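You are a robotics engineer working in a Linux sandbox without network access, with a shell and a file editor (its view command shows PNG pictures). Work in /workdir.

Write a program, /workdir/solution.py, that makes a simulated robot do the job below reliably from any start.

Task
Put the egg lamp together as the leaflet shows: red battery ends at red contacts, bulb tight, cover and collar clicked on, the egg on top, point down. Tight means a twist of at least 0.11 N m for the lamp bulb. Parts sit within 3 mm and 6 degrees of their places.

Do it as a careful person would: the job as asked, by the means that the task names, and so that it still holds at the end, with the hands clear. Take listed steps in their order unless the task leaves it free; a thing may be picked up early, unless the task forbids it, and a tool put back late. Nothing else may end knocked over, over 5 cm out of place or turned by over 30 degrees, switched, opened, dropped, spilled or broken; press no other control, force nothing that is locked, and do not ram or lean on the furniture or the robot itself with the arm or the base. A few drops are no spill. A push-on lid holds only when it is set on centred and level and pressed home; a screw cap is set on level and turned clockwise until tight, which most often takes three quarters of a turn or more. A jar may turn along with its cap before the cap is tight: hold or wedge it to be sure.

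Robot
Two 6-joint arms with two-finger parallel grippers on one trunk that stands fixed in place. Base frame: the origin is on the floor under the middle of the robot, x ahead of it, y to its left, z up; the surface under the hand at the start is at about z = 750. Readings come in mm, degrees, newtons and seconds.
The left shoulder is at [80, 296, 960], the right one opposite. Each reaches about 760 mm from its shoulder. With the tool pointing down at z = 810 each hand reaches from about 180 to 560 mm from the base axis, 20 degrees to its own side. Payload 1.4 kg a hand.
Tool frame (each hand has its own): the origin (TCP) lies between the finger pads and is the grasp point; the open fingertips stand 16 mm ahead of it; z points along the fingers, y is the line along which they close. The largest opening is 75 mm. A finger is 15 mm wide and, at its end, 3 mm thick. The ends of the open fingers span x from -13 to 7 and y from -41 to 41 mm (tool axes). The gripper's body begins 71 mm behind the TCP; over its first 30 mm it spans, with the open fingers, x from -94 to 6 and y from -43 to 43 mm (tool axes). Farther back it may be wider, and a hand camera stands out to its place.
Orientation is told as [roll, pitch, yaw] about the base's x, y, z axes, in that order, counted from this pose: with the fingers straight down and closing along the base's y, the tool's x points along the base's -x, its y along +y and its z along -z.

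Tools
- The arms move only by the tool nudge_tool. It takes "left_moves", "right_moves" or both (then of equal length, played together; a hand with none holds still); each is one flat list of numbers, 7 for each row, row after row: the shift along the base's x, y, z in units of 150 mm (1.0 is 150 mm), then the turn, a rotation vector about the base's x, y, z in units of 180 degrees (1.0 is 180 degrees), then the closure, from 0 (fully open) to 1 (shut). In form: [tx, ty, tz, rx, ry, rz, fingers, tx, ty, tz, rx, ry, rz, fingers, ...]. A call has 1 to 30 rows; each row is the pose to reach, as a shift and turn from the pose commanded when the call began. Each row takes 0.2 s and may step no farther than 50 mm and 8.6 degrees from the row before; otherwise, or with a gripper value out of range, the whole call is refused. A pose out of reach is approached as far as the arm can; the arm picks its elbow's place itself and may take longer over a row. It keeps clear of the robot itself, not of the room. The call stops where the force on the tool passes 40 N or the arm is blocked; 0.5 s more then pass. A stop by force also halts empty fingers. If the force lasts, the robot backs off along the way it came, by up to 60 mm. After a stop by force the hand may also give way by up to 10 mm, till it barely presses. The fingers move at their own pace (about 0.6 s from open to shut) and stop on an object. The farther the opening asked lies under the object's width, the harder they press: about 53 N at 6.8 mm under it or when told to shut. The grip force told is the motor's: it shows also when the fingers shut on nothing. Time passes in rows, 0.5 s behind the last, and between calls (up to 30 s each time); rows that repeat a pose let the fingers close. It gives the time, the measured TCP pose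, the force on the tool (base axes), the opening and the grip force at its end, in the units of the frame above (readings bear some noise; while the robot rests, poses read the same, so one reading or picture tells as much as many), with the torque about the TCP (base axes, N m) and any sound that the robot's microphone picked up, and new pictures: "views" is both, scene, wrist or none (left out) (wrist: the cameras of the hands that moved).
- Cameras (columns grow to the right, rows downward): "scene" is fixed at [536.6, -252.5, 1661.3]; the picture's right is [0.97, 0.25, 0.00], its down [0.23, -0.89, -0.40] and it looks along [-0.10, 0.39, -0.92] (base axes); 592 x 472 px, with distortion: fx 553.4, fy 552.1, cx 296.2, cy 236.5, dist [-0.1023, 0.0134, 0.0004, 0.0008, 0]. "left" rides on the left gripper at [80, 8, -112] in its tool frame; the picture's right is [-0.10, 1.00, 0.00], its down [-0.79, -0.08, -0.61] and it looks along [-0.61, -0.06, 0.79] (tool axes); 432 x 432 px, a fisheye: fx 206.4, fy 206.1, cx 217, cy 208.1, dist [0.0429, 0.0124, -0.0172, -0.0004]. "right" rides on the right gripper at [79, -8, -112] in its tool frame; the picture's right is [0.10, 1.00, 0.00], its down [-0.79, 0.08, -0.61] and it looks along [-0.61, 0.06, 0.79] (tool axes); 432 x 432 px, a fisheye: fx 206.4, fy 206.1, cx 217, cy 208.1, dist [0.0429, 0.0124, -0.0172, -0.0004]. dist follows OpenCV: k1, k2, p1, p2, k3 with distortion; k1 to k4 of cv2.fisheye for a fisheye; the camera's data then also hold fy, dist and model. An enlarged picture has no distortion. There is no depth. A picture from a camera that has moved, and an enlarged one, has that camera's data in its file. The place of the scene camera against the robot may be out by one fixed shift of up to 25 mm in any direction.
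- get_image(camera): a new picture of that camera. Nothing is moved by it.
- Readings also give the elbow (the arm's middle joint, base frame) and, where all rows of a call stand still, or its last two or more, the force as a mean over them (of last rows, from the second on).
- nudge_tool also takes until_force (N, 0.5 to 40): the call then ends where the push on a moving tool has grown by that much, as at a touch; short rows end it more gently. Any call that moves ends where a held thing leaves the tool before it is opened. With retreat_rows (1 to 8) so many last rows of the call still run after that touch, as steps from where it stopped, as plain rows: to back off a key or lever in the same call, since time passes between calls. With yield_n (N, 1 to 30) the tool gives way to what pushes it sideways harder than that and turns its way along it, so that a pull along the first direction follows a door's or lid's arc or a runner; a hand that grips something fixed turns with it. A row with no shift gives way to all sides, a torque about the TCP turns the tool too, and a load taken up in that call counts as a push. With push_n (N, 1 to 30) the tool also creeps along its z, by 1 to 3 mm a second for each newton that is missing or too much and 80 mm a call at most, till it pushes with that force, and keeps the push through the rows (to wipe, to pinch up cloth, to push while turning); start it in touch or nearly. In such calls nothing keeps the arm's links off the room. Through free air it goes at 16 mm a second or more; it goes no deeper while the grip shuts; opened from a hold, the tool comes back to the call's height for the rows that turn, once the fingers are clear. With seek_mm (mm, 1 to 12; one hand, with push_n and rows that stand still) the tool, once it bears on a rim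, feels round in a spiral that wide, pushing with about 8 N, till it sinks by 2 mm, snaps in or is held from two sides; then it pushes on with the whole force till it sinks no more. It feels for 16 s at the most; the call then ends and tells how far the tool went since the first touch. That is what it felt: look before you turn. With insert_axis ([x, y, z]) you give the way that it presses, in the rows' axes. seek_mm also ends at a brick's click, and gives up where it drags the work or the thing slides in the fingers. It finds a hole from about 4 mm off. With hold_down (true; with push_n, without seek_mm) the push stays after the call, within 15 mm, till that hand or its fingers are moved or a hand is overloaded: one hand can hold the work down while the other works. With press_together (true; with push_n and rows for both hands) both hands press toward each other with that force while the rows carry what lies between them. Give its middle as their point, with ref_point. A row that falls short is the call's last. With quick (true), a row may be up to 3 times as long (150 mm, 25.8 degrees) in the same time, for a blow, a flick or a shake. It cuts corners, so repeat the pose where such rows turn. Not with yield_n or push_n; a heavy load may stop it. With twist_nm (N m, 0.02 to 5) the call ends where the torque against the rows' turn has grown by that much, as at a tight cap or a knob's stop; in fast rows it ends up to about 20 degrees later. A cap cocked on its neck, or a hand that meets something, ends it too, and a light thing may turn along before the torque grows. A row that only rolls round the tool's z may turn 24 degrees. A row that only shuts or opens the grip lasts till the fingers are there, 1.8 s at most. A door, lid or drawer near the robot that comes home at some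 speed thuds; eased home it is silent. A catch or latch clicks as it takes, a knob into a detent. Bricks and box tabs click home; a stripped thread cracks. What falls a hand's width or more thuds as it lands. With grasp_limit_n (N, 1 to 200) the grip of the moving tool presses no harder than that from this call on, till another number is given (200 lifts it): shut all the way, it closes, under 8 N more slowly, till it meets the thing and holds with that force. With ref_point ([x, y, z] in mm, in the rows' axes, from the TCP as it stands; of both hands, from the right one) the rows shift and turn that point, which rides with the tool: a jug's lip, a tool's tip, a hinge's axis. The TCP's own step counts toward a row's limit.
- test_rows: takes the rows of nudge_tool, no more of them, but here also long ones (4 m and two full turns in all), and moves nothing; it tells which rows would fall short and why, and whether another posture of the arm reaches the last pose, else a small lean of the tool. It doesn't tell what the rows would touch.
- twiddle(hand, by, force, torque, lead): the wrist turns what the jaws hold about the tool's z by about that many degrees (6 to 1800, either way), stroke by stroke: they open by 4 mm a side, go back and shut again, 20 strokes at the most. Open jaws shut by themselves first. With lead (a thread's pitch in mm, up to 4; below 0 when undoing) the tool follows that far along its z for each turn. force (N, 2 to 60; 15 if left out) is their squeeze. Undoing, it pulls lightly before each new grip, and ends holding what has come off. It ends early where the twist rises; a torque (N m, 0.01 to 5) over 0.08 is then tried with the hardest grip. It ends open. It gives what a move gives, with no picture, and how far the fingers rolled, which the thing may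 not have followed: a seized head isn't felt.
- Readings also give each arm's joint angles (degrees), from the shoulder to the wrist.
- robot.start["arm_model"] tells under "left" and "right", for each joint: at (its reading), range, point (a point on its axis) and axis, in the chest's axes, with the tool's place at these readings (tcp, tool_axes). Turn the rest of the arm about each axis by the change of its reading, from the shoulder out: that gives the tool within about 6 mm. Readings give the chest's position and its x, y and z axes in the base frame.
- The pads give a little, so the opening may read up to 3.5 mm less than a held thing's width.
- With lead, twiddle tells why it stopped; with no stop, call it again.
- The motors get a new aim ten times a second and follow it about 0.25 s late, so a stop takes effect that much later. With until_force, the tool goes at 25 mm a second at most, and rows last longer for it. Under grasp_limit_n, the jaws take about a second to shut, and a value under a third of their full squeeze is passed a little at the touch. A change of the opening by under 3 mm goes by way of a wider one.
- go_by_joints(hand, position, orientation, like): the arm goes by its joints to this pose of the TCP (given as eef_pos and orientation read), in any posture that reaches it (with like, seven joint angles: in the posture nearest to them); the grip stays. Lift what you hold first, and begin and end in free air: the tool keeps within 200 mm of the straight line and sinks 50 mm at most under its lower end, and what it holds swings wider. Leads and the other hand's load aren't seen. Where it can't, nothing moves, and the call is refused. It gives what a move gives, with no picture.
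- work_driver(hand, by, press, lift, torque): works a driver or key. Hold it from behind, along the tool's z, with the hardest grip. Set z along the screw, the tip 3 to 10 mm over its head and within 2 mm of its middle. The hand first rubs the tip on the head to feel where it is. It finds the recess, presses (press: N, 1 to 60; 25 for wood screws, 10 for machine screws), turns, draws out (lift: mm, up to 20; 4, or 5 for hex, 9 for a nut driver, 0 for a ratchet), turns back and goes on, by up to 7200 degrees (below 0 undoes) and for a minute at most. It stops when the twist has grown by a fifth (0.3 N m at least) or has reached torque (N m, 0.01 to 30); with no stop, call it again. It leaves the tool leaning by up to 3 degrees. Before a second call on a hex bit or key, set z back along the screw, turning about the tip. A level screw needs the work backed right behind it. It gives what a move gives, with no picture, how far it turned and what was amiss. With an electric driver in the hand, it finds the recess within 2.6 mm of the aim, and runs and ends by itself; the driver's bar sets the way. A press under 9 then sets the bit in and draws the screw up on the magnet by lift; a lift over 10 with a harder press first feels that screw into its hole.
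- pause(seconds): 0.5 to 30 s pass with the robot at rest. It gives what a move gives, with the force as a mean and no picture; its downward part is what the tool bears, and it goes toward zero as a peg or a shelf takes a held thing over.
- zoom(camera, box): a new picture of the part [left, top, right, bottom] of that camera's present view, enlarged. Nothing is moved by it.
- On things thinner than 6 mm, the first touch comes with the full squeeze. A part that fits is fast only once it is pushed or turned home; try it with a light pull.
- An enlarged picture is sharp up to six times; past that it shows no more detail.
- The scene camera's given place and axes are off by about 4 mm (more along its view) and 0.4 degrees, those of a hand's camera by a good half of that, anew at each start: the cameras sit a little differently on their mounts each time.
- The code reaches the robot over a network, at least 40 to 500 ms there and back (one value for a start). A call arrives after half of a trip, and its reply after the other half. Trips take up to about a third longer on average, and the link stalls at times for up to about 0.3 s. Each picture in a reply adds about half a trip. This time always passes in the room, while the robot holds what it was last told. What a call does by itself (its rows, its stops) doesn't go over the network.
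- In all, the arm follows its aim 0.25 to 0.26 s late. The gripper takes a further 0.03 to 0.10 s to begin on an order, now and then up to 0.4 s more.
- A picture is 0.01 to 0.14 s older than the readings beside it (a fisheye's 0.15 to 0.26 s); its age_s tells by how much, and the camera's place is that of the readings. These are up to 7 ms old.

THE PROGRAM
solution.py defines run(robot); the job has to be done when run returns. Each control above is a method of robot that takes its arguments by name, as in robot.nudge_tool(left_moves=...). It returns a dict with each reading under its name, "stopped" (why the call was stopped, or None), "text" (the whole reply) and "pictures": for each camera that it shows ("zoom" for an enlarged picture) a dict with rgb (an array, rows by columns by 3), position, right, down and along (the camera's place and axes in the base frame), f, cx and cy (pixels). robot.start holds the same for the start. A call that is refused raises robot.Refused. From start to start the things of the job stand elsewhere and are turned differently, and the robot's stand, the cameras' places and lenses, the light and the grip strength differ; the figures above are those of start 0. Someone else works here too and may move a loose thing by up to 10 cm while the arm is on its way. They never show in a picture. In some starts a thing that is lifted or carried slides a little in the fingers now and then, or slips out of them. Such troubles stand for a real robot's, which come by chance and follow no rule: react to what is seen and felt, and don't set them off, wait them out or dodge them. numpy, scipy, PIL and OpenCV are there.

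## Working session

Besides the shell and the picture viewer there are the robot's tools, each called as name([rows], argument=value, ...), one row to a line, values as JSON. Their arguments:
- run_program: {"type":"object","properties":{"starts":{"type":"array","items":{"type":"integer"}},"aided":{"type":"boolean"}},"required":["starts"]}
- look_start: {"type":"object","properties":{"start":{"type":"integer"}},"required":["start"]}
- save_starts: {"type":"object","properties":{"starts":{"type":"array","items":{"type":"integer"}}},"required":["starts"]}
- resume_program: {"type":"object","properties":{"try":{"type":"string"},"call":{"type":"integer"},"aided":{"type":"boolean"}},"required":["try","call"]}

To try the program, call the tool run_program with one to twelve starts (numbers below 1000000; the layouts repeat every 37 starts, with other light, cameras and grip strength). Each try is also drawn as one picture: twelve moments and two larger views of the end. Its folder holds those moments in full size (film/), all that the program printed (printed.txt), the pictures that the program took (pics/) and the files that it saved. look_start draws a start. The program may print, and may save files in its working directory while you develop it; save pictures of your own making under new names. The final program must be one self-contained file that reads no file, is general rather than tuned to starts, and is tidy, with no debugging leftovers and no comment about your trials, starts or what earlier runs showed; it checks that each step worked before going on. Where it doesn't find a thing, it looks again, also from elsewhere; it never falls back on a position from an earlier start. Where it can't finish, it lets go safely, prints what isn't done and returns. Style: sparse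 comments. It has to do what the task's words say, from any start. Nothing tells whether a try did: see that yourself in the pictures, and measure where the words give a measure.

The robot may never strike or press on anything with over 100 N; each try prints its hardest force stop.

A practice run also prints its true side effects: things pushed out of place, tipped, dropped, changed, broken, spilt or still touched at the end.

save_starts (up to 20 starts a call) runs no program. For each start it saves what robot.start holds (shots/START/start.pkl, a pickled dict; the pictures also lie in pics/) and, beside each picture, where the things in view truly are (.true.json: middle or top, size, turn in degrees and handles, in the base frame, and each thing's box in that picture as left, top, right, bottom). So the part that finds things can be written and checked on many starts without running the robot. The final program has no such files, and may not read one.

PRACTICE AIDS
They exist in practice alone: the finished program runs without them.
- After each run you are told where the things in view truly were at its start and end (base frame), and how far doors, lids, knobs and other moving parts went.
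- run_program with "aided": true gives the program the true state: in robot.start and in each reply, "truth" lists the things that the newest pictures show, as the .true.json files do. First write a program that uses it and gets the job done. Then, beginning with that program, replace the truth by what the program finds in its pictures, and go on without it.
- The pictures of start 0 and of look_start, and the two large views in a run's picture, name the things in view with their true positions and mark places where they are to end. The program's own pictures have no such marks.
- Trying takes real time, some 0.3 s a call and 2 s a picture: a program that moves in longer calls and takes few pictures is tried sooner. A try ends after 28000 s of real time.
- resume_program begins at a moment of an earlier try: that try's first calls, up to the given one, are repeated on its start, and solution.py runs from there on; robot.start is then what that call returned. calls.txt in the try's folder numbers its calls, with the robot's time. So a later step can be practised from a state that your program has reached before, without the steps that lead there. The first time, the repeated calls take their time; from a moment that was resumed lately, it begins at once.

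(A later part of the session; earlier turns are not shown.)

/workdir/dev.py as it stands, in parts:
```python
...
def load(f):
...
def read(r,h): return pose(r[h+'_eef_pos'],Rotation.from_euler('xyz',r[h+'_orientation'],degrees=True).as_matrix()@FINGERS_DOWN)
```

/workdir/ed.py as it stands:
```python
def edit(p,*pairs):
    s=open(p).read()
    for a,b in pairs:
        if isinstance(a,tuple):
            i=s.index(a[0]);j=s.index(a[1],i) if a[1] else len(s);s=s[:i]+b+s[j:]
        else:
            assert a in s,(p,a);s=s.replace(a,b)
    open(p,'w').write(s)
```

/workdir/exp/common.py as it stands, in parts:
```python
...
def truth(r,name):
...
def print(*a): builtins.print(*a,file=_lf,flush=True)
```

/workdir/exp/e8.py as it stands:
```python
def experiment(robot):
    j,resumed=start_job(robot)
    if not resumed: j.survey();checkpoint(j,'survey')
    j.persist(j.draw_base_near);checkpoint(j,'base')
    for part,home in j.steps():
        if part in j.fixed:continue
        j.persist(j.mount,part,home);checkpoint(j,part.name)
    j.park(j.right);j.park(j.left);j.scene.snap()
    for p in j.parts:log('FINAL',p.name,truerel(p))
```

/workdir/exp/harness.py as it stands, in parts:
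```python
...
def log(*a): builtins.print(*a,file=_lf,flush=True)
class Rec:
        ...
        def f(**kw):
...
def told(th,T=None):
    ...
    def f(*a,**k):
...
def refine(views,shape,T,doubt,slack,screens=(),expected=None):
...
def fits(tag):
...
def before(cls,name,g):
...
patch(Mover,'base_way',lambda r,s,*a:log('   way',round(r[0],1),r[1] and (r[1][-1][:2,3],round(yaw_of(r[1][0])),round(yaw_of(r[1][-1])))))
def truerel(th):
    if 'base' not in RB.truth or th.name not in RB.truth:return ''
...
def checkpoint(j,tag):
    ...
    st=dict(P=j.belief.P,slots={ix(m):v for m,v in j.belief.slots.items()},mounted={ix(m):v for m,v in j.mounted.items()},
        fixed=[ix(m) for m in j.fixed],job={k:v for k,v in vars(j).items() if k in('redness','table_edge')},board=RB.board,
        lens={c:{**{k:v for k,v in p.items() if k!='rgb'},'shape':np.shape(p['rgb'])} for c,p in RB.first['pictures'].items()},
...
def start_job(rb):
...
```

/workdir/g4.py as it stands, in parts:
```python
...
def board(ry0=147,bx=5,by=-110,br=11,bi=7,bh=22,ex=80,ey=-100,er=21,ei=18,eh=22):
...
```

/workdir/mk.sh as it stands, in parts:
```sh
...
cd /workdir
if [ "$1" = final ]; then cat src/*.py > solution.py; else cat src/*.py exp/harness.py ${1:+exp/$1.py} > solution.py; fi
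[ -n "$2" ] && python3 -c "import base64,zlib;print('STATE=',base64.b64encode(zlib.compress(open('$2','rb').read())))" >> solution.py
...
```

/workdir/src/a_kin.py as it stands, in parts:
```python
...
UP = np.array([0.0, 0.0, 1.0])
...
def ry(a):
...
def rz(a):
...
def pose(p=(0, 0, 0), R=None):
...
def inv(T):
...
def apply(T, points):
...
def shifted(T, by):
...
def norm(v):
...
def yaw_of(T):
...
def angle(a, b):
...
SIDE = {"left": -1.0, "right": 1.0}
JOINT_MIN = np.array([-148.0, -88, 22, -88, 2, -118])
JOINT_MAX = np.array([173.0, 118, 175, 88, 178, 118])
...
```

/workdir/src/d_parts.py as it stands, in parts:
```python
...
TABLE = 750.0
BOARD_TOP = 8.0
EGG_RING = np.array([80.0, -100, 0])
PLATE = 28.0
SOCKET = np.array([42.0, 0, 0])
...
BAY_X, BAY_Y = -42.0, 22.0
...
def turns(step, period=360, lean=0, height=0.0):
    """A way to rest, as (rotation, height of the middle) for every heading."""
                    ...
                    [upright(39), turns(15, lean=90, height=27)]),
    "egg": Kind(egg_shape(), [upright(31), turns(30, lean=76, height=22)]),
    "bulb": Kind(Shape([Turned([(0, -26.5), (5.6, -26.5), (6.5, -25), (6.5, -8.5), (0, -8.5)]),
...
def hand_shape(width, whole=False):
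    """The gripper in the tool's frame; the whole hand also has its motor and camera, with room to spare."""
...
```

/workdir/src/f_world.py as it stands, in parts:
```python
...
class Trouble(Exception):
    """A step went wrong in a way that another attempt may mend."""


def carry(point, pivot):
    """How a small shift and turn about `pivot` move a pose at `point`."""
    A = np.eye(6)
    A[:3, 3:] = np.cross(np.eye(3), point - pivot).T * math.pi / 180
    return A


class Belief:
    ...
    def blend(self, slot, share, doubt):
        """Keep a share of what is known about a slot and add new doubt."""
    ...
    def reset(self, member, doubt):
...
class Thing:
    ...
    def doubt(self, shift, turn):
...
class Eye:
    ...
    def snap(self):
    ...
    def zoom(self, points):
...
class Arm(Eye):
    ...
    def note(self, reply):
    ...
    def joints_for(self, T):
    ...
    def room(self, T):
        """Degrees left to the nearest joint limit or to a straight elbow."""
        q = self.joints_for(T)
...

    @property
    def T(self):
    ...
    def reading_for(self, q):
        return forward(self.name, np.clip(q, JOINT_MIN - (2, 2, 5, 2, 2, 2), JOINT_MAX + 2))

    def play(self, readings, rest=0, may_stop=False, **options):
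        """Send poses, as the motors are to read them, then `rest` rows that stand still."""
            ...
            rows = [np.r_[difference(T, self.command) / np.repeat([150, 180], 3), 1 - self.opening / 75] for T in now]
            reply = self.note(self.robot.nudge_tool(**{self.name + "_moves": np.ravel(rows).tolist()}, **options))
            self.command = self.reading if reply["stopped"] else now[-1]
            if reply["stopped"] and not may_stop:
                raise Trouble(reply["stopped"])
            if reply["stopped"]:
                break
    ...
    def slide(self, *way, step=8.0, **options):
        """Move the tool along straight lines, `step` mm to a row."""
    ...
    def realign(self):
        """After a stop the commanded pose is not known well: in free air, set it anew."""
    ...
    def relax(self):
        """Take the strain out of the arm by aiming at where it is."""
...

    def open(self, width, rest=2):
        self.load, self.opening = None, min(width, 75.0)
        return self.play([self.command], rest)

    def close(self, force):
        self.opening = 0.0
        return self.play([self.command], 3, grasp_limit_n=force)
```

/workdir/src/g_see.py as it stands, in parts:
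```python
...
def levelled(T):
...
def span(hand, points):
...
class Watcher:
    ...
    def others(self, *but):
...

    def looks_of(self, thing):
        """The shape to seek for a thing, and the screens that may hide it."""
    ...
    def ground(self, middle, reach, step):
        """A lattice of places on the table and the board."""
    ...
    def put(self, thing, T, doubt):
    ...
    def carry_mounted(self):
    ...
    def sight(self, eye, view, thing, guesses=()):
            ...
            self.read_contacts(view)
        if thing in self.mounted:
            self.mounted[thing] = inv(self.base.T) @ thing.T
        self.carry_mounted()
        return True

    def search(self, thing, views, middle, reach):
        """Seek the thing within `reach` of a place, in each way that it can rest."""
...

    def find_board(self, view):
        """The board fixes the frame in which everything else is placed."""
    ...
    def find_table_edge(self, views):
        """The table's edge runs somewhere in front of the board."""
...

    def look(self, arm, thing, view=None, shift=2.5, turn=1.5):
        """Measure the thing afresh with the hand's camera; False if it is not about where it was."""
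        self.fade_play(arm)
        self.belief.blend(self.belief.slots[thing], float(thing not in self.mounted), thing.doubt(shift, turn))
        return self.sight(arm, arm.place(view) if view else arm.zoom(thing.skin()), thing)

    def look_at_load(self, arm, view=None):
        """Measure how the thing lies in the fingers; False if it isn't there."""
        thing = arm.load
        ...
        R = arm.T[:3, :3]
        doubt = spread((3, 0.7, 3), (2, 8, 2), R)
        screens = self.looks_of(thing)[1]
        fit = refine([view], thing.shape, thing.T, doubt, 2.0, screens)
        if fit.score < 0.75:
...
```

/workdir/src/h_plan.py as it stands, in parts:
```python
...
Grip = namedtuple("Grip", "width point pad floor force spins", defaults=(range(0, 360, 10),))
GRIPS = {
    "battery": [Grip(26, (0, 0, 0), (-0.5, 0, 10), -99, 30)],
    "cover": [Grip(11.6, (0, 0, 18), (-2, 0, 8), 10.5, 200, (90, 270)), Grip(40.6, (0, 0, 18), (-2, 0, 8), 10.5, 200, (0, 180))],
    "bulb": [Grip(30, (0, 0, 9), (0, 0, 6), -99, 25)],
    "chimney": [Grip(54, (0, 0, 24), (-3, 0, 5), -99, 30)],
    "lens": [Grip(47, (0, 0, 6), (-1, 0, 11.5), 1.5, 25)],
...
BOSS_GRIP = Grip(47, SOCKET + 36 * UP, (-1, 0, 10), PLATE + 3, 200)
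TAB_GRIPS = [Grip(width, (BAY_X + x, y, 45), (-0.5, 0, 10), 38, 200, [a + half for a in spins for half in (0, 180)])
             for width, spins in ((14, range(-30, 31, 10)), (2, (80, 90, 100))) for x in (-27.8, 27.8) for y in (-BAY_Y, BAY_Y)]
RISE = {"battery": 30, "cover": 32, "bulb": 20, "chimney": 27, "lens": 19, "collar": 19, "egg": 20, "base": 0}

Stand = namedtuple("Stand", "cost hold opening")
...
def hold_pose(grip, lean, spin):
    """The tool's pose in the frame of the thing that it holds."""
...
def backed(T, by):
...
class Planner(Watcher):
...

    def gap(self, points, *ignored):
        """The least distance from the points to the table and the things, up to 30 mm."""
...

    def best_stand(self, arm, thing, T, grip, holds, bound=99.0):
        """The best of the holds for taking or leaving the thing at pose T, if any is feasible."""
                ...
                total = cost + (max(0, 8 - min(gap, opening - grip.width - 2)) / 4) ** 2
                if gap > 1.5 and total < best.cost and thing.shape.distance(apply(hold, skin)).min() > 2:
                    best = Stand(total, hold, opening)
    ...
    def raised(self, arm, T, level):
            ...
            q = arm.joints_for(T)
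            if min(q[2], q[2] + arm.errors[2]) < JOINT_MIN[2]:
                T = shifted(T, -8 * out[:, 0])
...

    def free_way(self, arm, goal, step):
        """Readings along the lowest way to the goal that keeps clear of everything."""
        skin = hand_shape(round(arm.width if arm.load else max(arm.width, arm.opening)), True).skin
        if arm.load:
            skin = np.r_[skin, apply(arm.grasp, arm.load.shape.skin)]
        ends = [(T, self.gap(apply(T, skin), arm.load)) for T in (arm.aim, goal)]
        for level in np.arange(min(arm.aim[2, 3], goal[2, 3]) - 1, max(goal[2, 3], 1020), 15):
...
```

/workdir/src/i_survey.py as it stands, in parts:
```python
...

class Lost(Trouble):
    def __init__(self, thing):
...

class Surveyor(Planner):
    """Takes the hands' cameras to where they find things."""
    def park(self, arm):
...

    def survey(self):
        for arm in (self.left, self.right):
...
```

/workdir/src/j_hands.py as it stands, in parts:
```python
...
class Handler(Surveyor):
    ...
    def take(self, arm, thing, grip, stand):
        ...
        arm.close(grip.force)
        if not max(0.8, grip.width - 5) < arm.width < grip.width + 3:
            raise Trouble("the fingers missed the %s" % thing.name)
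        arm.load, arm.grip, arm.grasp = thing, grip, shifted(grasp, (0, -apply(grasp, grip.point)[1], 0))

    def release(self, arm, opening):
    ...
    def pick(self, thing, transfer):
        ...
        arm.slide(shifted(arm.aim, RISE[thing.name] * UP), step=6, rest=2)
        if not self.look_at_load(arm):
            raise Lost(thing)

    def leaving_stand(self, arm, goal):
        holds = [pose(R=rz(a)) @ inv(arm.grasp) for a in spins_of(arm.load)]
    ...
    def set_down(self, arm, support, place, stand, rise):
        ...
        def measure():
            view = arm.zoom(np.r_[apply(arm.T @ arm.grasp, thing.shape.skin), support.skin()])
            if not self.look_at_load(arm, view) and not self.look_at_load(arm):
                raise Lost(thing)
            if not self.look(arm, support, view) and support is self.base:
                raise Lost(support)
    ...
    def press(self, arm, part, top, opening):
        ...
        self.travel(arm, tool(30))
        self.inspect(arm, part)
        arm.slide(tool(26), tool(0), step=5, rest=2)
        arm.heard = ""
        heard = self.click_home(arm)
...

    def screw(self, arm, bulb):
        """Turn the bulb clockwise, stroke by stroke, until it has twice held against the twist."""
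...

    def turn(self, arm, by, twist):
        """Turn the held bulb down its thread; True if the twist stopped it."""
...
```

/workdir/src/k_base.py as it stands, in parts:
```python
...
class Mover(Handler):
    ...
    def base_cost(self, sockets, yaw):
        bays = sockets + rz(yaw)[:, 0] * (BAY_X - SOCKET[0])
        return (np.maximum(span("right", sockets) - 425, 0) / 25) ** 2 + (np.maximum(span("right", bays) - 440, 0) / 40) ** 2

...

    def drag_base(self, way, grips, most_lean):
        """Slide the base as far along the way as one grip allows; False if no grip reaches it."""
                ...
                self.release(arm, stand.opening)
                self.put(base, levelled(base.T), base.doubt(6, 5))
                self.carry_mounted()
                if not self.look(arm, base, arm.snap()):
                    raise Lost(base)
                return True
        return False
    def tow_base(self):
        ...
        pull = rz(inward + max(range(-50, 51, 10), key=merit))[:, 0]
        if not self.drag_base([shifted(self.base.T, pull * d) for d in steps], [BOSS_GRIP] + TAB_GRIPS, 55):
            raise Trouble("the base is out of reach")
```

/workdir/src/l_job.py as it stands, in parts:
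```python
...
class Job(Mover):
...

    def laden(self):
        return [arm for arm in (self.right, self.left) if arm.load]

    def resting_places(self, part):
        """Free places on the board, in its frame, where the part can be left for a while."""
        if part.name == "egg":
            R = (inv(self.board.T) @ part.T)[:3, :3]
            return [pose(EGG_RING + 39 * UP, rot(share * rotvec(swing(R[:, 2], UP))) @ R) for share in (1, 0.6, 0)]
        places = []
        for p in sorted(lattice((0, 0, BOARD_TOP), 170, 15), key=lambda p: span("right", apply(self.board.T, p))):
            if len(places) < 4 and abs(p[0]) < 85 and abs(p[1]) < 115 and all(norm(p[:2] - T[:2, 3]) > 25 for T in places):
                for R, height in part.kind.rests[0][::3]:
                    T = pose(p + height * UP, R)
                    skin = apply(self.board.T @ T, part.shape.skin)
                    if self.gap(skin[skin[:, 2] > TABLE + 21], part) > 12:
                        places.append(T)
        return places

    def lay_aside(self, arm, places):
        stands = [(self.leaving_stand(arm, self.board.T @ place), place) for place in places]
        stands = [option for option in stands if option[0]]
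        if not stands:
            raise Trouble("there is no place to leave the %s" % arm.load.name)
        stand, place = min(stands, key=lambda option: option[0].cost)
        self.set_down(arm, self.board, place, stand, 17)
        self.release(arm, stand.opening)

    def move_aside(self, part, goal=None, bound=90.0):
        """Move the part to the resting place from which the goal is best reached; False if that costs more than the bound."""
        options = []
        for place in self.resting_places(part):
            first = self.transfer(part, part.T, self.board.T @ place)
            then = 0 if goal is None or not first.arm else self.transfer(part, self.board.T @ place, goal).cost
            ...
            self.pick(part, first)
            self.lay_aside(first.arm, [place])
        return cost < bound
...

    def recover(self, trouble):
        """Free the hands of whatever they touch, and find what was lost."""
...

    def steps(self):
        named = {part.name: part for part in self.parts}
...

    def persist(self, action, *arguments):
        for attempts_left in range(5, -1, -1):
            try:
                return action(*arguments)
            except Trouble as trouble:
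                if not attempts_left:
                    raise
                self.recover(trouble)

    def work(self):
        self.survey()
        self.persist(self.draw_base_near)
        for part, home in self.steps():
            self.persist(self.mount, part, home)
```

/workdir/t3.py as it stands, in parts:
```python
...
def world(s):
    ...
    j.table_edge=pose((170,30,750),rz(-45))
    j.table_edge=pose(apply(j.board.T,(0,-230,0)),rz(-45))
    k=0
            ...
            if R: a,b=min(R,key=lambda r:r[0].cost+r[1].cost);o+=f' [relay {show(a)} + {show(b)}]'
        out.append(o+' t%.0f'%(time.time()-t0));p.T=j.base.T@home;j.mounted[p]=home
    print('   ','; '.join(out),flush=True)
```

```bash
cd /workdir && cp -r src tmp/src_011 && python3 - <<'E'
from ed import edit
edit('src/a_kin.py',('JOINT_MIN = np.array([-148.0, -88, 22, -88, 2, -118])','JOINT_MIN = np.array([-148.0, -88, 38, -88, 2, -118])  # a nearly straight elbow does not hold its pose'))
edit('src/d_parts.py',('EGG_RING = np.array([80.0, -100, 0])','EGG_RING = np.array([80.0, -100, 0])\nEGG_LYING = 76'),('turns(30, lean=76, height=22)','turns(30, lean=EGG_LYING, height=22)'))
edit('src/f_world.py',
(('        """Degrees left to the nearest','    @property'),'''        """About the degrees left to the nearest joint limit."""
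        q = self.joints_for(T)
        return min(((q - JOINT_MIN) * (1, 1, 2, 1, 1, 1)).min(), (JOINT_MAX - q).min())

'''),
('JOINT_MIN - (2, 2, 5, 2, 2, 2)','JOINT_MIN - (2, 2, 8, 2, 2, 2)'),
('''            reply = self.note(self.robot.nudge_tool(**{self.name + "_moves": np.ravel(rows).tolist()}, **options))
''','''            try:
                reply = self.note(self.robot.nudge_tool(**{self.name + "_moves": np.ravel(rows).tolist()}, **options))
            except self.robot.Refused as refusal:
                raise Trouble(str(refusal))
'''),
('''    def open(self, width, rest=2):
        self.load, self.opening = None, min(width, 75.0)
        return self.play([self.command], rest)
''','''    def holding(self):
        return max(0.8, self.grip.width - 6) < self.width

    def open(self, width):
        self.load, self.opening = None, min(width, 75.0)
        self.play([self.command], 2)
'''),
('        return self.play([self.command], 3, grasp_limit_n=force)','        self.play([self.command], 3, grasp_limit_n=force)'))

s=open('src/h_plan.py').read();i=s.index('    def gap(');k=s.index('    def best_stand');gap=s[i:k]
edit('src/h_plan.py',(gap,''),
('''                if gap > 1.5 and total < best.cost and thing.shape.distance(apply(hold, skin)).min() > 2:''',
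'''                if gap > 1.5 and total < best.cost and (thing is arm.load or thing.shape.distance(apply(hold, skin)).min() > 2):'''),
('            if min(q[2], q[2] + arm.errors[2]) < JOINT_MIN[2]:','            if q[2] < JOINT_MIN[2]:'))
edit('src/g_see.py',
('    def looks_of(self, thing):','''    def loose(self):
        return [part for part in self.parts if part not in self.mounted]

'''+gap+'    def looks_of(self, thing):'),
(('    def search(self','    def find_board'),'''    def search(self, thing, views, middle, reach, enough=0.7):
        """Seek the thing within `reach` of a place, in each way that it can rest; returns how well it matches."""
        kind, best = thing.kind, Fit(0.0, None, None)
        places = self.ground(middle, reach, kind.step)
        shape, screens = self.looks_of(thing)
        if thing in self.parts:
            places = places[np.minimum(span("left", places), span("right", places)) < 650]
            places[(abs(apply(inv(self.base.T), places)[:, :2]) < (85, 57.5)).all(1), 2] = TABLE + PLATE
        for other in self.others(thing, self.board, self.base, *self.mounted):
            places = places[other.shape.bounds.distance(apply(inv(other.T), places + 12 * UP)) > -5]
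        for guess in (T for rest in kind.rests if len(places) for T in likely_poses(views, shape, rest, places, kind.step, 6)):
            fit = refine(views, shape, guess, thing.doubt(10, 10) + spread(3, 0.3), kind.step, screens)
            rests = thing not in self.parts or abs(self.gap(apply(fit.T, thing.shape.skin), thing)) < 6
            best = fit if rests and fit.score > max(best.score, 0.48) else best
            if best.score > enough:
                break
        if best.score:
            self.put(thing, levelled(best.T) if kind.lean < 0.1 else best.T, thing.doubt(3, 4))
            self.carry_mounted()
        return best.score

'''),
('''    def look(self, arm, thing, view=None, shift=2.5, turn=1.5):''','''    def look(self, arm, thing, view=None):'''),
('''        self.belief.blend(self.belief.slots[thing], float(thing not in self.mounted), thing.doubt(shift, turn))
''','''        if thing in self.mounted:
            self.belief.reset(thing, spread(4, 4))
        elif thing is not self.board:
            self.belief.blend(self.belief.slots[thing], 1.0, thing.doubt(2.5, 1.5))
'''),
('''        doubt = spread((3, 0.7, 3), (2, 8, 2), R)
''','''        doubt = spread((3, 0.7, 3), (2, 8, 2), R)
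'''),
('fit = refine([view], thing.shape, thing.T, doubt, 2.0, screens)','fit = refine([view], thing.shape, thing.T, spread((3, 0.7, 3), 2, R), 2.0, screens)'),
("False if it isn't there.","False if it can't be made out."))

edit('src/i_survey.py',
(('    def survey(self):',None),'''    def overview(self):
        for arm in (self.left, self.right):
            self.park(arm)
        return self.scene.snap()

    def survey(self):
        view = self.overview()
        if self.board.T is None and not self.find_board(view):
            raise Trouble("the board is not in sight")
        middle = self.board.T[:3, 3]
        self.search(self.base, [view], middle, 480)
        views = self.calibrate(self.left)
        near = self.calibrate(self.right) + [self.scene.place(view)]
        self.find_table_edge(near)
        self.search(self.scale, near[-3:], apply(self.board.T, (450, -50, 0)), 220)
        if self.base.T is None:
            self.refind(self.base)
        regions = {"egg": (apply(self.board.T, EGG_RING), 230)}
        scores = [self.search(part, views + near, *regions.get(part.name, (middle, 330))) for part in self.parts]
        for part, score in zip(self.parts, scores):
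            if not self.confirm(part, score):
                self.refind(part)

    def visit(self, point, distance, spin=0, tilt=0):
        """Point the camera of the nearer hand at a place."""
        arm = min((self.left, self.right), key=lambda a: span(a.name, point) + 100 * bool(a.load))
        self.use(arm)
        self.travel(arm, self.viewpoint(arm, point, distance, spin, tilt))
        return arm

    def confirm(self, thing, score):
        """Make sure of a doubtful find, and of which way round a lying egg points, in an enlarged picture."""
        def lying():
            return thing.name == "egg" and angle(thing.T[:3, 2], UP) > 15

        if thing is self.base or not score or (score > 0.7 and not lying()):
            return score > 0
        view = self.visit(thing.T[:3, 3], 240).zoom(thing.T[:3, 3] + 1.3 * (thing.skin() - thing.T[:3, 3]))
        score = self.search(thing, [view], thing.T[:3, 3], 10, enough=1)
        if lying() and abs(angle(thing.T[:3, 2], UP) - EGG_LYING) < 10:
            R = rz(math.degrees(math.atan2(thing.T[1, 2], thing.T[0, 2]))) @ ry(EGG_LYING)
            self.put(thing, pose(thing.T[:3, 3], R), spread(3, 1))
        return score > 0.55

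    def refind(self, thing):
        """Seek a thing that has moved, first near its old place and then farther off, from more viewpoints."""
        if thing in self.mounted:
            self.refind(self.base)
            if any(self.look_again(thing, spin) for spin in (-40, 40)):
                return
            del self.mounted[thing]
        middle = np.r_[(self.board if thing.T is None else thing).T[:2, 3], TABLE]
        views = []
        for spin, distance, reach in ((-30, 280, 0), (30, 280, 150), (None, None, 150), (0, 350, 300), (60, 350, 480)):
            views.append(self.visit(middle, distance, spin).snap() if distance else self.overview())
            if reach and self.confirm(thing, self.search(thing, views, middle, reach)):
                return
        raise Lost(thing)

    def take_stock(self):
        """With the arms out of the way, check that the loose things are still where they were."""
        view = self.overview()
        for thing in [self.base] + self.loose():
            shape, screens = self.looks_of(thing)
            if refine([view], shape, thing.T, thing.doubt(3, 2) + spread(0.5, 0.1), 3, screens).score < 0.48:
                self.refind(thing)

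    def inspect(self, arm, part):
        """Measure how the part sits on the base; False if it isn't seen there."""
        view = arm.zoom(np.r_[part.skin(), self.base.skin()])
        if not self.look(arm, self.base, view):
            raise Lost(self.base)
        return self.look(arm, part, None if part.name == "egg" else view)

    def look_again(self, part, spin=0):
        return self.inspect(self.visit(part.T[:3, 3], 220, spin, 21), part)
'''))

edit('src/j_hands.py',
('''        if not max(0.8, grip.width - 5) < arm.width < grip.width + 3:
            raise Trouble("the fingers missed the %s" % thing.name)
        arm.load, arm.grip, arm.grasp = thing, grip, shifted(grasp, (0, -apply(grasp, grip.point)[1], 0))
''','''        arm.grip = grip
        if not arm.holding() or arm.width > grip.width + 4:
            raise Trouble("the fingers missed the %s" % thing.name)
        arm.load, arm.grasp = thing, shifted(grasp, (0, -apply(grasp, grip.point)[1], 0))
'''),
('''        if not self.look_at_load(arm):
            raise Lost(thing)

''','''        self.check_load(arm)

    def check_load(self, arm, view=None):
        if not arm.holding():
            raise Lost(arm.load)
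        if not self.look_at_load(arm, view) and view:
            self.look_at_load(arm)

'''),
('''            if not self.look_at_load(arm, view) and not self.look_at_load(arm):
                raise Lost(thing)
''','''            self.check_load(arm, view)
'''),
('''        self.inspect(arm, part)
        arm.slide(tool(26)''','''        if not self.inspect(arm, part):
            raise Lost(part)
        arm.slide(tool(26)'''),
(('    def screw(self','    def turn(self'),'''    def longest_stroke(self, arm, bulb):
        """The hold on the bulb that allows the longest clockwise turn, and that turn."""
        options, skin = [], hand_shape(48, True).skin
        for lean in range(0, 31, 5):
            holds = [hold_pose(GRIPS["bulb"][0], lean, -a) for a in range(0, 360, 5)]
            free = [min(arm.room(T), arm.room(backed(T, 45))) > 8 and self.gap(apply(T, skin), bulb) > 6 for T in bulb.T @ holds]
            for i, hold in enumerate(holds):
                options.append((5 * (free[i:] + free[:i] + [False]).index(False) - 5, lean, hold))
        sweep, _, hold = max(options, key=lambda option: option[0] - 2 * option[1])
        if sweep < 60:
            raise Trouble("the bulb is out of reach")
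        return Stand(0, hold, 48), sweep

    def screw(self, arm, bulb):
        """Turn the bulb clockwise, stroke by stroke, until it has twice held against the twist."""
        turned = 0
        while turned < 1500:
            self.mounted[bulb] = pose(SOCKET + UP * self.mounted[bulb][2, 3])
            self.carry_mounted()
            stand, sweep = self.longest_stroke(arm, bulb)
            self.take(arm, bulb, GRIPS["bulb"][0], stand)
            tight = self.turn(arm, sweep - 20, 0.15) and self.turn(arm, 25, 0.25)
            turned += sweep - 20
            self.release(arm, stand.opening)
            arm.realign()
            if not self.inspect(arm, bulb):
                raise Lost(bulb)
            if tight:
                return
        raise Trouble("the bulb does not come tight")

'''))

edit('src/h_plan.py',('RISE = {','HANDLE_GRIPS = [Grip(11.6, (BAY_X, 0, 72), (-2, 0, 8), 66, 200, (90, 270))]\nRISE = {'))
edit('src/k_base.py',
('''(np.maximum(span("right", sockets) - 425, 0) / 25) ** 2 + (np.maximum(span("right", bays) - 440, 0) / 40) ** 2''',
 '''(np.maximum(span("right", sockets) - 435, 0) / 32) ** 2 + (np.maximum(span("right", bays) - 450, 0) / 40) ** 2'''),
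('''                self.put(base, levelled(base.T), base.doubt(6, 5))
                self.carry_mounted()
                if not self.look(arm, base, arm.snap()):
                    raise Lost(base)
''','''                if not self.search(base, [arm.snap()], base.T[:3, 3], 50):
                    raise Lost(base)
'''),
('''    def drag_base(self, way, grips, most_lean):''','''    def base_grips(self):
        """What the base can be held by as it stands, the best hold first."""
        on = [part.name for part in self.mounted]
        return [BOSS_GRIP] * ("bulb" not in on) + HANDLE_GRIPS * (len(self.fixed) > 2) + TAB_GRIPS * (not on)

    def drag_base(self, way, grips, most_lean):'''),
('[BOSS_GRIP] + TAB_GRIPS, 55','self.base_grips(), 55'))

edit('src/l_job.py',
(('HOMES =','    def laden'),'''HOMES = {"cover": pose((BAY_X, 0, 54.5)), "bulb": pose(SOCKET + 64 * UP), "chimney": pose(SOCKET + 67 * UP),
         "lens": pose(SOCKET + 106 * UP), "collar": pose(SOCKET + 117.5 * UP), "egg": pose(SOCKET + 147 * UP)}
BULB_TIGHT = pose(SOCKET + 58 * UP)
PRESSED_AT = {"cover": (7.3, 52), "collar": (11, 43)}


class Job(Mover):
    """Puts the lamp together."""

    workplace = None

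    def draw_base_near(self):
        """Slide the base to where the right hand reaches it well, unless it still stands there."""
        def cost_at(T):
            return self.base_cost(apply(T, [SOCKET]), yaw_of(T))[0]

        if self.workplace is not None and cost_at(self.base.T) < cost_at(self.workplace) * 1.3 + 4:
            return
        for _ in range(8):
            best, clear_way = self.base_way(self.others(self.base, *self.parts))
            if clear_way is None or cost_at(self.base.T) < cost_at(clear_way[-1]) * 1.2 + 1.5:
                break
            for arm in self.laden():
                self.lay_aside(arm)
            cost, way = self.base_way(self.others(self.base, *self.mounted))
            if cost > best + 2.5:
                part = min(self.loose(), key=lambda p: min(self.base.shape.bounds.distance(apply(inv(T), p.skin())).min() for T in clear_way))
                if self.move_aside(part, clear_way[-1] @ dict(self.steps())[part]):
                    continue
            if way is None or norm(difference(way[-1], self.base.T)) < 25:
                break
            if not self.drag_base(way, self.base_grips()[:1], 35):
                self.tow_base()
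        self.workplace = self.base.T

'''),
(('    def resting_places','    def move_aside'),'''    def resting_places(self, part):
        """Free places on the board, in its frame, where the part can be left for a while."""
        def free(T):
            skin = apply(self.board.T @ T, part.shape.skin)
            return self.gap(skin[skin[:, 2] > TABLE + 13], part, self.board) > 12

        fittings = self.board.shape.skin[self.board.shape.skin[:, 2] > BOARD_TOP + 1]
        stances = part.kind.rests[1][::2] if part.name == "egg" else part.kind.rests[0][::3]
        places, spots = [], []
        for p in sorted(lattice((0, 0, BOARD_TOP), 170, 15), key=lambda p: span("right", apply(self.board.T, p))):
            if len(spots) < 4 and len(places) < 8 and abs(p[0]) < 85 and abs(p[1]) < 115 and all(norm(p - s) > 25 for s in spots):
                here = [pose(p + height * UP, R) for R, height in stances]
                here = [T for T in here if part.shape.bounds.distance(apply(inv(T), fittings)).min() > 3 and free(T)]
                places += here
                spots += [p] * bool(here)
        in_ring = pose(EGG_RING + 40 * UP)
        return [in_ring] if part.name == "egg" and free(in_ring) and self.transfer(part, part.T, self.board.T @ in_ring).cost < 12 else places

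    def lay_aside(self, arm, *preferred):
        for places in (preferred, self.resting_places(arm.load)):
            options = [(self.leaving_stand(arm, self.board.T @ place), place) for place in places]
            if any(stand for stand, _ in options):
                stand, place = min(options, key=lambda option: option[0].cost if option[0] else math.inf)
                self.use(arm)
                self.set_down(arm, self.board, place, stand, 17)
                return self.release(arm, stand.opening)
        raise Trouble("there is no place to leave the %s" % arm.load.name)

'''),
('self.lay_aside(first.arm, [place])','self.lay_aside(first.arm, place)'),
('''            self.inspect(arm, part)
            if not self.sits(part, home):
''','''            if not (self.inspect(arm, part) and self.sits(part, home)) and not self.look_again(part):
                raise Lost(part)
            if not self.sits(part, home):
'''),
(('    def recover(self','    def steps'),'''    def free_hands(self):
        """Get the hands clear of whatever they touch; returns the things that they no longer hold."""
        dropped = []
        for arm in (self.right, self.left):
            arm.relax()
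            if arm.load:
                arm.play([arm.command], 3)
                arm.load.T = arm.T @ arm.grasp
            if arm.load and (arm.load not in self.loose() or not arm.holding()):
                dropped, arm.load = dropped + [arm.load], None
            if not arm.load and not arm.opening:
                arm.open(arm.width + 12)
            if self.gap(apply(arm.T, self.skin_of(arm)), arm.load) < 8:
                arm.slide(shifted(arm.T, 30 * UP) if arm.load else backed(arm.T, 35), step=5, rest=2)
            arm.realign()
        return dropped

    def recover(self, trouble):
        for thing in self.free_hands() or [trouble.thing] if isinstance(trouble, Lost) else self.free_hands():
            self.refind(thing)

'''),
(('    def persist',None),'''    def persist(self, action, *arguments):
        trouble = None
        for _ in range(7):
            try:
                if trouble:
                    self.recover(trouble)
                return action(*arguments)
            except Trouble as new:
                trouble = new
        raise trouble

    def work(self):
        self.persist(self.survey)
        self.persist(self.draw_base_near)
        for part, home in self.steps():
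            self.persist(self.take_stock)
            self.persist(self.mount, part, home)

    def withdraw(self):
        for arm in self.laden():
            self.lay_aside(arm)
        for arm in (self.right, self.left):
            self.park(arm)


def run(robot):
    job = Job(robot)
    try:
        job.work()
        print("The lamp is put together.")
    except Trouble as trouble:
        print("Not done: %s (%s)." % (", ".join(part.name for part, _ in job.steps() if part not in job.fixed), trouble))
    try:
        if len(job.fixed) < len(job.parts):
            job.persist(job.free_hands)
        job.persist(job.withdraw)
    except Trouble as trouble:
        print("The hands are not clear: %s." % trouble)
'''))
edit('src/l_job.py',('''        for thing in self.free_hands() or [trouble.thing] if isinstance(trouble, Lost) else self.free_hands():
''','''        for thing in dict.fromkeys(trouble.lost + self.free_hands()):
'''))
edit('src/f_world.py',('''    """A step went wrong in a way that another attempt may mend."""
''','''    """A step went wrong in a way that another attempt may mend."""

    lost = []


class Lost(Trouble):
    def __init__(self, thing):
        super().__init__("the %s is not to be found" % thing.name)
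        self.lost = [thing]
'''))
edit('src/i_survey.py',(('class Lost','class Surveyor'),''))
edit('src/h_plan.py',('''    def free_way(self, arm, goal, step):
        """Readings along the lowest way to the goal that keeps clear of everything."""
        skin = hand_shape(round(arm.width if arm.load else max(arm.width, arm.opening)), True).skin
        if arm.load:
            skin = np.r_[skin, apply(arm.grasp, arm.load.shape.skin)]
''','''    def skin_of(self, arm):
        """Points on the hand and on what it holds, in the tool's frame."""
        skin = hand_shape(round(max(arm.width, arm.opening)), True).skin
        return np.r_[skin, apply(arm.grasp, arm.load.shape.skin)] if arm.load else skin

    def free_way(self, arm, goal, step):
        """Readings along the lowest way to the goal that keeps clear of everything."""
        skin = self.skin_of(arm)
'''))
edit('exp/harness.py',("('redness','table_edge')","('redness','table_edge','workplace')"),
("def truerel(th):","before(Surveyor,'refind',lambda s,th:log('  ',RB.n,'REFIND',th.name,fits('stock'),told(th)))\npatch(Surveyor,'take_stock',lambda r,s:(log('  ',RB.n,'stock',[round(f[0].score,2) for f in FITS]),FITS.clear()))\npatch(Handler,'longest_stroke',lambda r,s,*a:log('   stroke',r[1]))\ndef truerel(th):"))
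open('exp/e8.py','w').write('''def experiment(robot):
    j,resumed=start_job(robot)
    try:
        if not resumed: j.persist(j.survey);checkpoint(j,'survey')
        j.persist(j.draw_base_near);checkpoint(j,'base')
        for part,home in j.steps():
            if part in j.fixed:continue
            j.persist(j.take_stock);j.persist(j.mount,part,home);checkpoint(j,part.name)
    except Trouble as t:
        log('FAILED',t);print('FAILED',t);j.persist(j.free_hands)
    j.persist(j.withdraw);j.scene.snap()
    for p in j.parts:log('FINAL',p.name,truerel(p))
''')
E
./mk.sh e8; cat > tmp/d6.py <<'E'
from st import *
for s in (14,18):
    j=state('011_%d'%s,24);v=j.scene.place(View(j.L[-1][2]['pictures']['scene']));o=[]
    for t in [j.base]+j.parts:
        sh,sc=j.looks_of(t);f=refine([v],sh,t.T,t.doubt(3,2)+spread(.5,.1),3,sc)
        o.append(f'{t.name} {f.score:.2f}')
    print(s,*o)
from tmp.eg import eggcase
E
./py tmp/d6.py
```

```text
14 base 0.12 collar 0.06 battery 0.26 battery 0.30 lens 0.10 cover 0.12 chimney 0.12 egg 0.22 bulb 0.21
18 base 0.13 collar 0.17 battery 0.26 battery 0.26 lens 0.10 cover 0.21 chimney 0.27 egg 0.15 bulb 0.22
```

```bash
cd /workdir && python3 - <<'E'
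from ed import edit
edit('src/g_see.py',('        elif thing is not self.board:\n','        else:\n'))
edit('src/i_survey.py',('.score < 0.48','.score < 0.42'))
edit('t3.py',("(0,-230,0)","(0,-205,0)"),("        out.append(o+","        if p.name=='bulb':\n            p.T=j.base.T@home;st,sw=j.longest_stroke(j.right,p);o+=f' sweep {sw} lean {tilt_of(st.hold):.0f}'\n        out.append(o+"))
E
cat > tmp/d7.py <<'E'
from st import *
for s in (0,2,3,5,7,12,14,18):
    j=state('011_%s'%s,24);V,Ts,truth=pickle.load(open(f'tmp/egg{s}.pkl','rb'));views=[]
    for d in V:
        v=View.__new__(View);vars(v).update(d);v.screens=[(hand_shape(w),T) for w,T in v.screens];views.append(v)
    for i,t in enumerate([j.board,j.base,j.scale]+j.parts):t.T=Ts[i]
    b=truth['board'][0];A=j.board.T@inv(pose(b['centre'][:2]+[750],rz(b['yaw'])));egg=j.named['egg'];t0=time.time()
    sc=j.search(egg,views,apply(j.board.T,EGG_RING),230);print(s,round(sc,2),egg.T[:3,3]-apply(A,truth['egg'][0]['centre']),egg.T[:3,2],round(time.time()-t0),flush=True)
E
(./py tmp/d7.py > tmp/d7.txt 2>&1; ./py t3.py 0 1 2 3 4 5 6 7 8 > tmp/t3a.txt 2>&1) &  ./py t3.py 9 10 11 12 13 14 15 16 17 18 19 > tmp/t3b.txt 2>&1; wait; cat tmp/d7.txt; cat tmp/t3a.txt tmp/t3b.txt | sed -E 's/ lean /@/g; s/ t[0-9]+//g; s/battery/bat/g'
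```

```text
0 0.76 [ 1.09 -0.28  0.72] [0.01 0.04 1.  ] 1
2 0.75 [0.29 0.18 0.26] [-0.04  0.02  1.  ] 1
3 0.61 [ 2.45 -4.47  3.2 ] [-0.36  0.92  0.17] 4
5 0.62 [0.8  0.28 0.61] [-0.02  0.04  1.  ] 4
7 0.82 [ 1.01 -0.59  0.72] [-0.05  0.02  1.  ] 1
12 0.75 [-0.25  0.25  0.31] [-0.06  0.02  1.  ] 1
14 0.58 [-5.4   2.75 -3.01] [ 0.88 -0.34  0.33] 4
18 0.75 [-0.57  0.66  0.58] [0.84 0.43 0.34] 4
0 cost 6.0 6.0 from [619. -14.] 12 to [ 488. -135.] 132 sock 669 445
    bat 2.0 r@100; bat 1.6 r@80; cover 5.7 r@40 [relay 0.2 l@10 + 1.2 r@20]; bulb 0.0 r@10 sweep 225@0; chimney 2.5 l@30; lens 2.7 l@30; collar 1.6 r@20; egg 0.4 r@10
1 cost 5.6 5.6 from [642. -62.] -142 to [ 492. -135.] 143 sock 588 441
    bat 2.3 r@100; bat 1.8 r@70; cover 10.0 l@50 [relay 0.3 l@10 + 1.3 r@20]; bulb 0.0 r@10 sweep 225@0; chimney 2.5 l@30; lens 0.2 r@10; collar 3.5 l@30; egg 0.4 r@10
2 cost 6.4 5.8 from [540. -84.] 56 to [ 491. -148.] 131 sock 563 443
    bat 2.0 r@100; bat 1.9 r@70; cover 2.8 r@30; bulb 0.0 r@10 sweep 225@0; chimney 2.6 l@30; lens 3.5 l@30; collar 1.6 r@20; egg 0.4 r@10
3 cost 11.1 7.6 from [658. -38.] -144 to [488. -86.] 141 sock 612 463
    bat 5.6 r@80 [relay 0.7 l@100 + 1.2 r@100]; bat 2.9 r@70; cover 6.1 l@40 [relay 0.2 l@10 + 5.7 l@40]; bulb 0.0 r@10 sweep 220@5; chimney 0.8 l@20; lens 0.9 r@20; collar 2.0 r@20; egg 0.6 r@20
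4 cost 7.0 6.7 from [642. -97.] 29 to [ 496. -149.] 134 sock 658 445
    bat 1.7 r@100; bat 1.6 r@80; cover 99.0 None@None [relay 0.0 l@10 + 0.7 r@20]; bulb 0.0 r@10 sweep 230@0; chimney 3.1 l@30; lens 4.9 l@30 [relay 0.0 l@10 + 0.2 r@10]; collar 1.6 r@20; egg 0.4 r@10
5 cost 12.1 10.6 from [652. -78.] 128 to [ 548. -162.] 143 sock 621 483
    bat 1.4 r@110; bat 4.1 r@70 [relay 0.8 l@100 + 3.1 r@70]; cover 5.8 r@40 [relay 0.0 l@10 + 2.6 r@30]; bulb 0.0 r@10 sweep 215@10; chimney 6.4 l@40 [relay 0.0 l@10 + 0.6 r@20]; lens 2.6 r@20; collar 6.6 r@40 [relay 2.6 l@20 + 1.2 r@10]; egg 0.6 r@20
6 cost 7.5 6.1 from [634. -54.] 34 to [ 509. -168.] 139 sock 666 447
    bat 1.6 r@100; bat 1.8 r@70; cover 5.8 r@40 [relay 0.0 l@10 + 1.6 r@20]; bulb 0.0 r@10 sweep 225@0; chimney 2.5 r@30; lens 6.0 l@40 [relay 0.2 l@10 + 0.2 r@10]; collar 1.6 r@20; egg 0.4 r@10
7 cost 5.3 5.3 from [653. -72.] -102 to [ 487. -153.] -132 sock 613 415
    bat 2.0 r@100; bat 1.3 r@80; cover 5.9 l@40 [relay 0.2 l@10 + 0.7 r@20]; bulb 0.0 r@10 sweep 225@0; chimney 5.6 r@40 [relay 0.6 l@20 + 0.6 r@20]; lens 0.2 r@10; collar 0.7 r@10; egg 0.1 r@10
8 cost 9.7 8.7 from [695. -25.] -19 to [ 524. -185.] 131 sock 724 461
    bat 1.4 r@100; bat 1.9 r@70; cover 3.5 r@30; bulb 0.0 r@10 sweep 225@5; chimney 5.6 r@40 [relay 0.0 l@10 + 1.1 r@20]; lens 0.9 r@20; collar 1.6 r@20; egg 0.6 r@20
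9 cost 13.1 11.7 from [682. -31.] 18 to [ 544. -152.] 138 sock 720 485
    bat 1.7 r@110; bat 4.3 r@70 [relay 0.4 l@100 + 2.6 r@70]; cover 5.8 r@40 [relay 0.2 l@10 + 9.9 r@50]; bulb 0.0 r@10 sweep 205@10; chimney 5.6 l@40 [relay 0.6 l@20 + 0.6 r@20]; lens 2.7 r@30; collar 3.5 r@30; egg 0.6 r@20
10 cost 10.0 9.0 from [668. -84.] -134 to [ 527. -149.] 136 sock 608 473
    bat 4.4 r@90 [relay 0.7 l@100 + 0.5 r@100]; bat 3.6 r@80; cover 10.0 r@50 [relay 0.1 l@10 + 0.7 r@20]; bulb 0.0 r@10 sweep 220@5; chimney 5.6 l@40 [relay 2.5 l@30 + 0.6 r@20]; lens 5.9 l@40 [relay 0.0 l@10 + 0.3 r@10]; collar 1.6 r@20; egg 0.6 r@20
11 cost 9.4 9.4 from [ 643. -142.] -108 to [ 529. -203.] 132 sock 582 459
    bat 1.1 r@100; bat 2.0 r@70; cover 5.7 r@40 [relay 0.1 l@10 + 0.7 r@20]; bulb 0.0 r@10 sweep 220@5; chimney 9.9 l@50 [relay 2.5 l@30 + 0.0 r@10]; lens 5.9 r@40 [relay 0.0 l@10 + 0.2 r@10]; collar 1.6 r@20; egg 0.6 r@20
12 cost 24.6 20.4 from [708.  -8.] 34 to [ 567. -128.] 139 sock 752 516
    bat 3.6 r@100; bat 9.7 r@80 [relay 1.6 l@100 + 6.5 r@80]; cover 99.0 None@None [relay 0.1 l@10 + 5.8 r@40]; bulb 0.6 r@20 sweep 130@20; chimney 5.6 l@40 [relay 1.2 l@20 + 5.6 r@40]; lens 2.8 r@30; collar 6.6 r@40 [relay 2.6 l@20 + 1.9 r@20]; egg 0.9 r@20
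13 cost 12.3 12.3 from [598.  13.] 164 to [493. -29.] 134 sock 594 504
    bat 2.9 l@120; bat 9.5 r@70 [relay 0.7 l@100 + 4.2 l@60]; cover 3.1 l@30; bulb 0.6 r@20 sweep 145@15; chimney 0.6 l@20; lens 0.9 l@20; collar 1.6 l@20; egg 0.6 r@20
14 cost 42.3 10.1 from [ 646. -102.] -160 to [ 533. -163.] 140 sock 577 470
    bat 1.4 r@100; bat 3.6 r@70; cover 10.1 r@50 [relay 0.1 l@10 + 2.7 r@30]; bulb 0.0 r@10 sweep 220@5; chimney 5.6 l@40 [relay 0.6 l@20 + 0.6 r@20]; lens 0.9 r@20; collar 1.6 r@20; egg 0.6 r@20
15 cost 7.6 7.6 from [591. -92.] 47 to [ 517. -202.] 137 sock 608 445
    bat 1.1 r@100; bat 1.9 r@70; cover 5.8 r@40 [relay 0.0 l@10 + 0.4 r@10]; bulb 0.0 r@10 sweep 225@0; chimney 9.9 r@50 [relay 2.5 l@30 + 0.0 r@10]; lens 6.0 r@40 [relay 0.1 l@10 + 0.2 r@10]; collar 3.5 r@30; egg 0.4 r@10
16 cost 9.8 9.8 from [602.  -1.] 71 to [504. -80.] 131 sock 651 487
    bat 1.5 r@100; bat 4.7 r@80 [relay 0.6 l@100 + 3.4 r@70]; cover 6.2 l@40 [relay 0.0 l@10 + 2.2 r@20]; bulb 0.0 r@10 sweep 200@10; chimney 2.2 l@20; lens 2.7 l@30; collar 3.5 l@30; egg 0.6 r@20
17 cost 6.9 5.4 from [679. -50.] 162 to [ 514. -184.] 132 sock 636 451
    bat 2.0 r@100; bat 1.9 r@70; cover 11.2 r@50 [relay 0.0 l@10 + 2.6 r@30]; bulb 0.0 r@10 sweep 225@0; chimney 5.6 l@40 [relay 0.6 l@20 + 0.0 r@10]; lens 3.6 r@30; collar 1.4 r@10; egg 0.5 r@10
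18 cost 10.1 4.6 from [595. -75.] -120 to [ 464. -118.] -135 sock 548 405
    bat 2.1 r@100; bat 1.1 r@80; cover 2.8 l@30; bulb 0.2 r@10 sweep 225@0; chimney 3.0 l@30; lens 2.7 r@30; collar 0.9 r@10; egg 0.1 r@10
19 cost 4.6 3.9 from [608. -43.] 166 to [ 500. -185.] 136 sock 573 434
    bat 2.1 r@100; bat 1.4 r@80; cover 5.8 r@40 [relay 0.0 l@10 + 5.8 r@40]; bulb 0.0 r@10 sweep 225@0; chimney 5.6 r@40 [relay 0.6 l@20 + 0.0 r@10]; lens 0.9 r@20; collar 1.0 r@10; egg 0.3 r@10
```

```bash
cd /workdir && cat mk.sh && wc -l src/* && ls && cat ev.sh lg.sh
```

```text
#!/bin/sh
# mk.sh [exp] [statefile] -> solution.py with harness ; mk.sh final -> clean
cd /workdir
if [ "$1" = final ]; then cat src/*.py > solution.py; else cat src/*.py exp/harness.py ${1:+exp/$1.py} > solution.py; fi
[ -n "$2" ] && python3 -c "import base64,zlib;print('STATE=',base64.b64encode(zlib.compress(open('$2','rb').read())))" >> solution.py
python3 -m py_compile solution.py
  144 src/a_kin.py
   69 src/b_cam.py
  202 src/c_shape.py
  119 src/d_parts.py
  213 src/e_fit.py
  245 src/f_world.py
  195 src/g_see.py
  132 src/h_plan.py
  122 src/i_survey.py
  159 src/j_hands.py
   88 src/k_base.py
  197 src/l_job.py
 1885 total
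__pycache__
c1.py
dev.py
ed.py
ev.sh
exp
g1.py
g10.py
g11.py
g2.py
g3.py
g4.py
g5.py
g6.py
g7.py
g8.py
g9.py
k0.py
k1.py
lg.sh
mk.sh
mont.py
pics
py
replay.py
runs
shots
show.py
solution.py
src
st.py
start0
t1.py
t2.py
t3.py
tab.py
tmp
track.py
tune.py
#!/bin/sh
# ev.sh run [pattern]: the main events
grep -E "${2:-TAKE|SET|CHECK |TROUBLE|FINAL|heard|way}" runs/$(echo $1 | sed 's/_/_start/')/out.txt | sed -E 's/ +/ /g; s/np.float64//g; s/ t[0-9]+\/[0-9]+ .*(heard.*)/ \1/; s/\[ /[/g; s/ \]/]/g; s/\.0([],)])/\1/g; s/array//' | cut -c1-${3:-130}
#!/bin/sh
# lg.sh run from to
awk -v a=$2 -v b=$3 '{n=$1+0; if(n>0)c=n} c>=a && c<=b' runs/$(echo $1 | sed 's/_/_start/')/out.txt | sed -E 's/ +/ /g; s/\[ /[/g; s/ \]/]/g; s/ t[0-9]+\/[0-9]+//; s/np.float64//g; s/\. / /g; s/\.\]/]/g; s/\.0,/,/g; s/\.0\]/]/g' | cut -c1-${4:-200}
```

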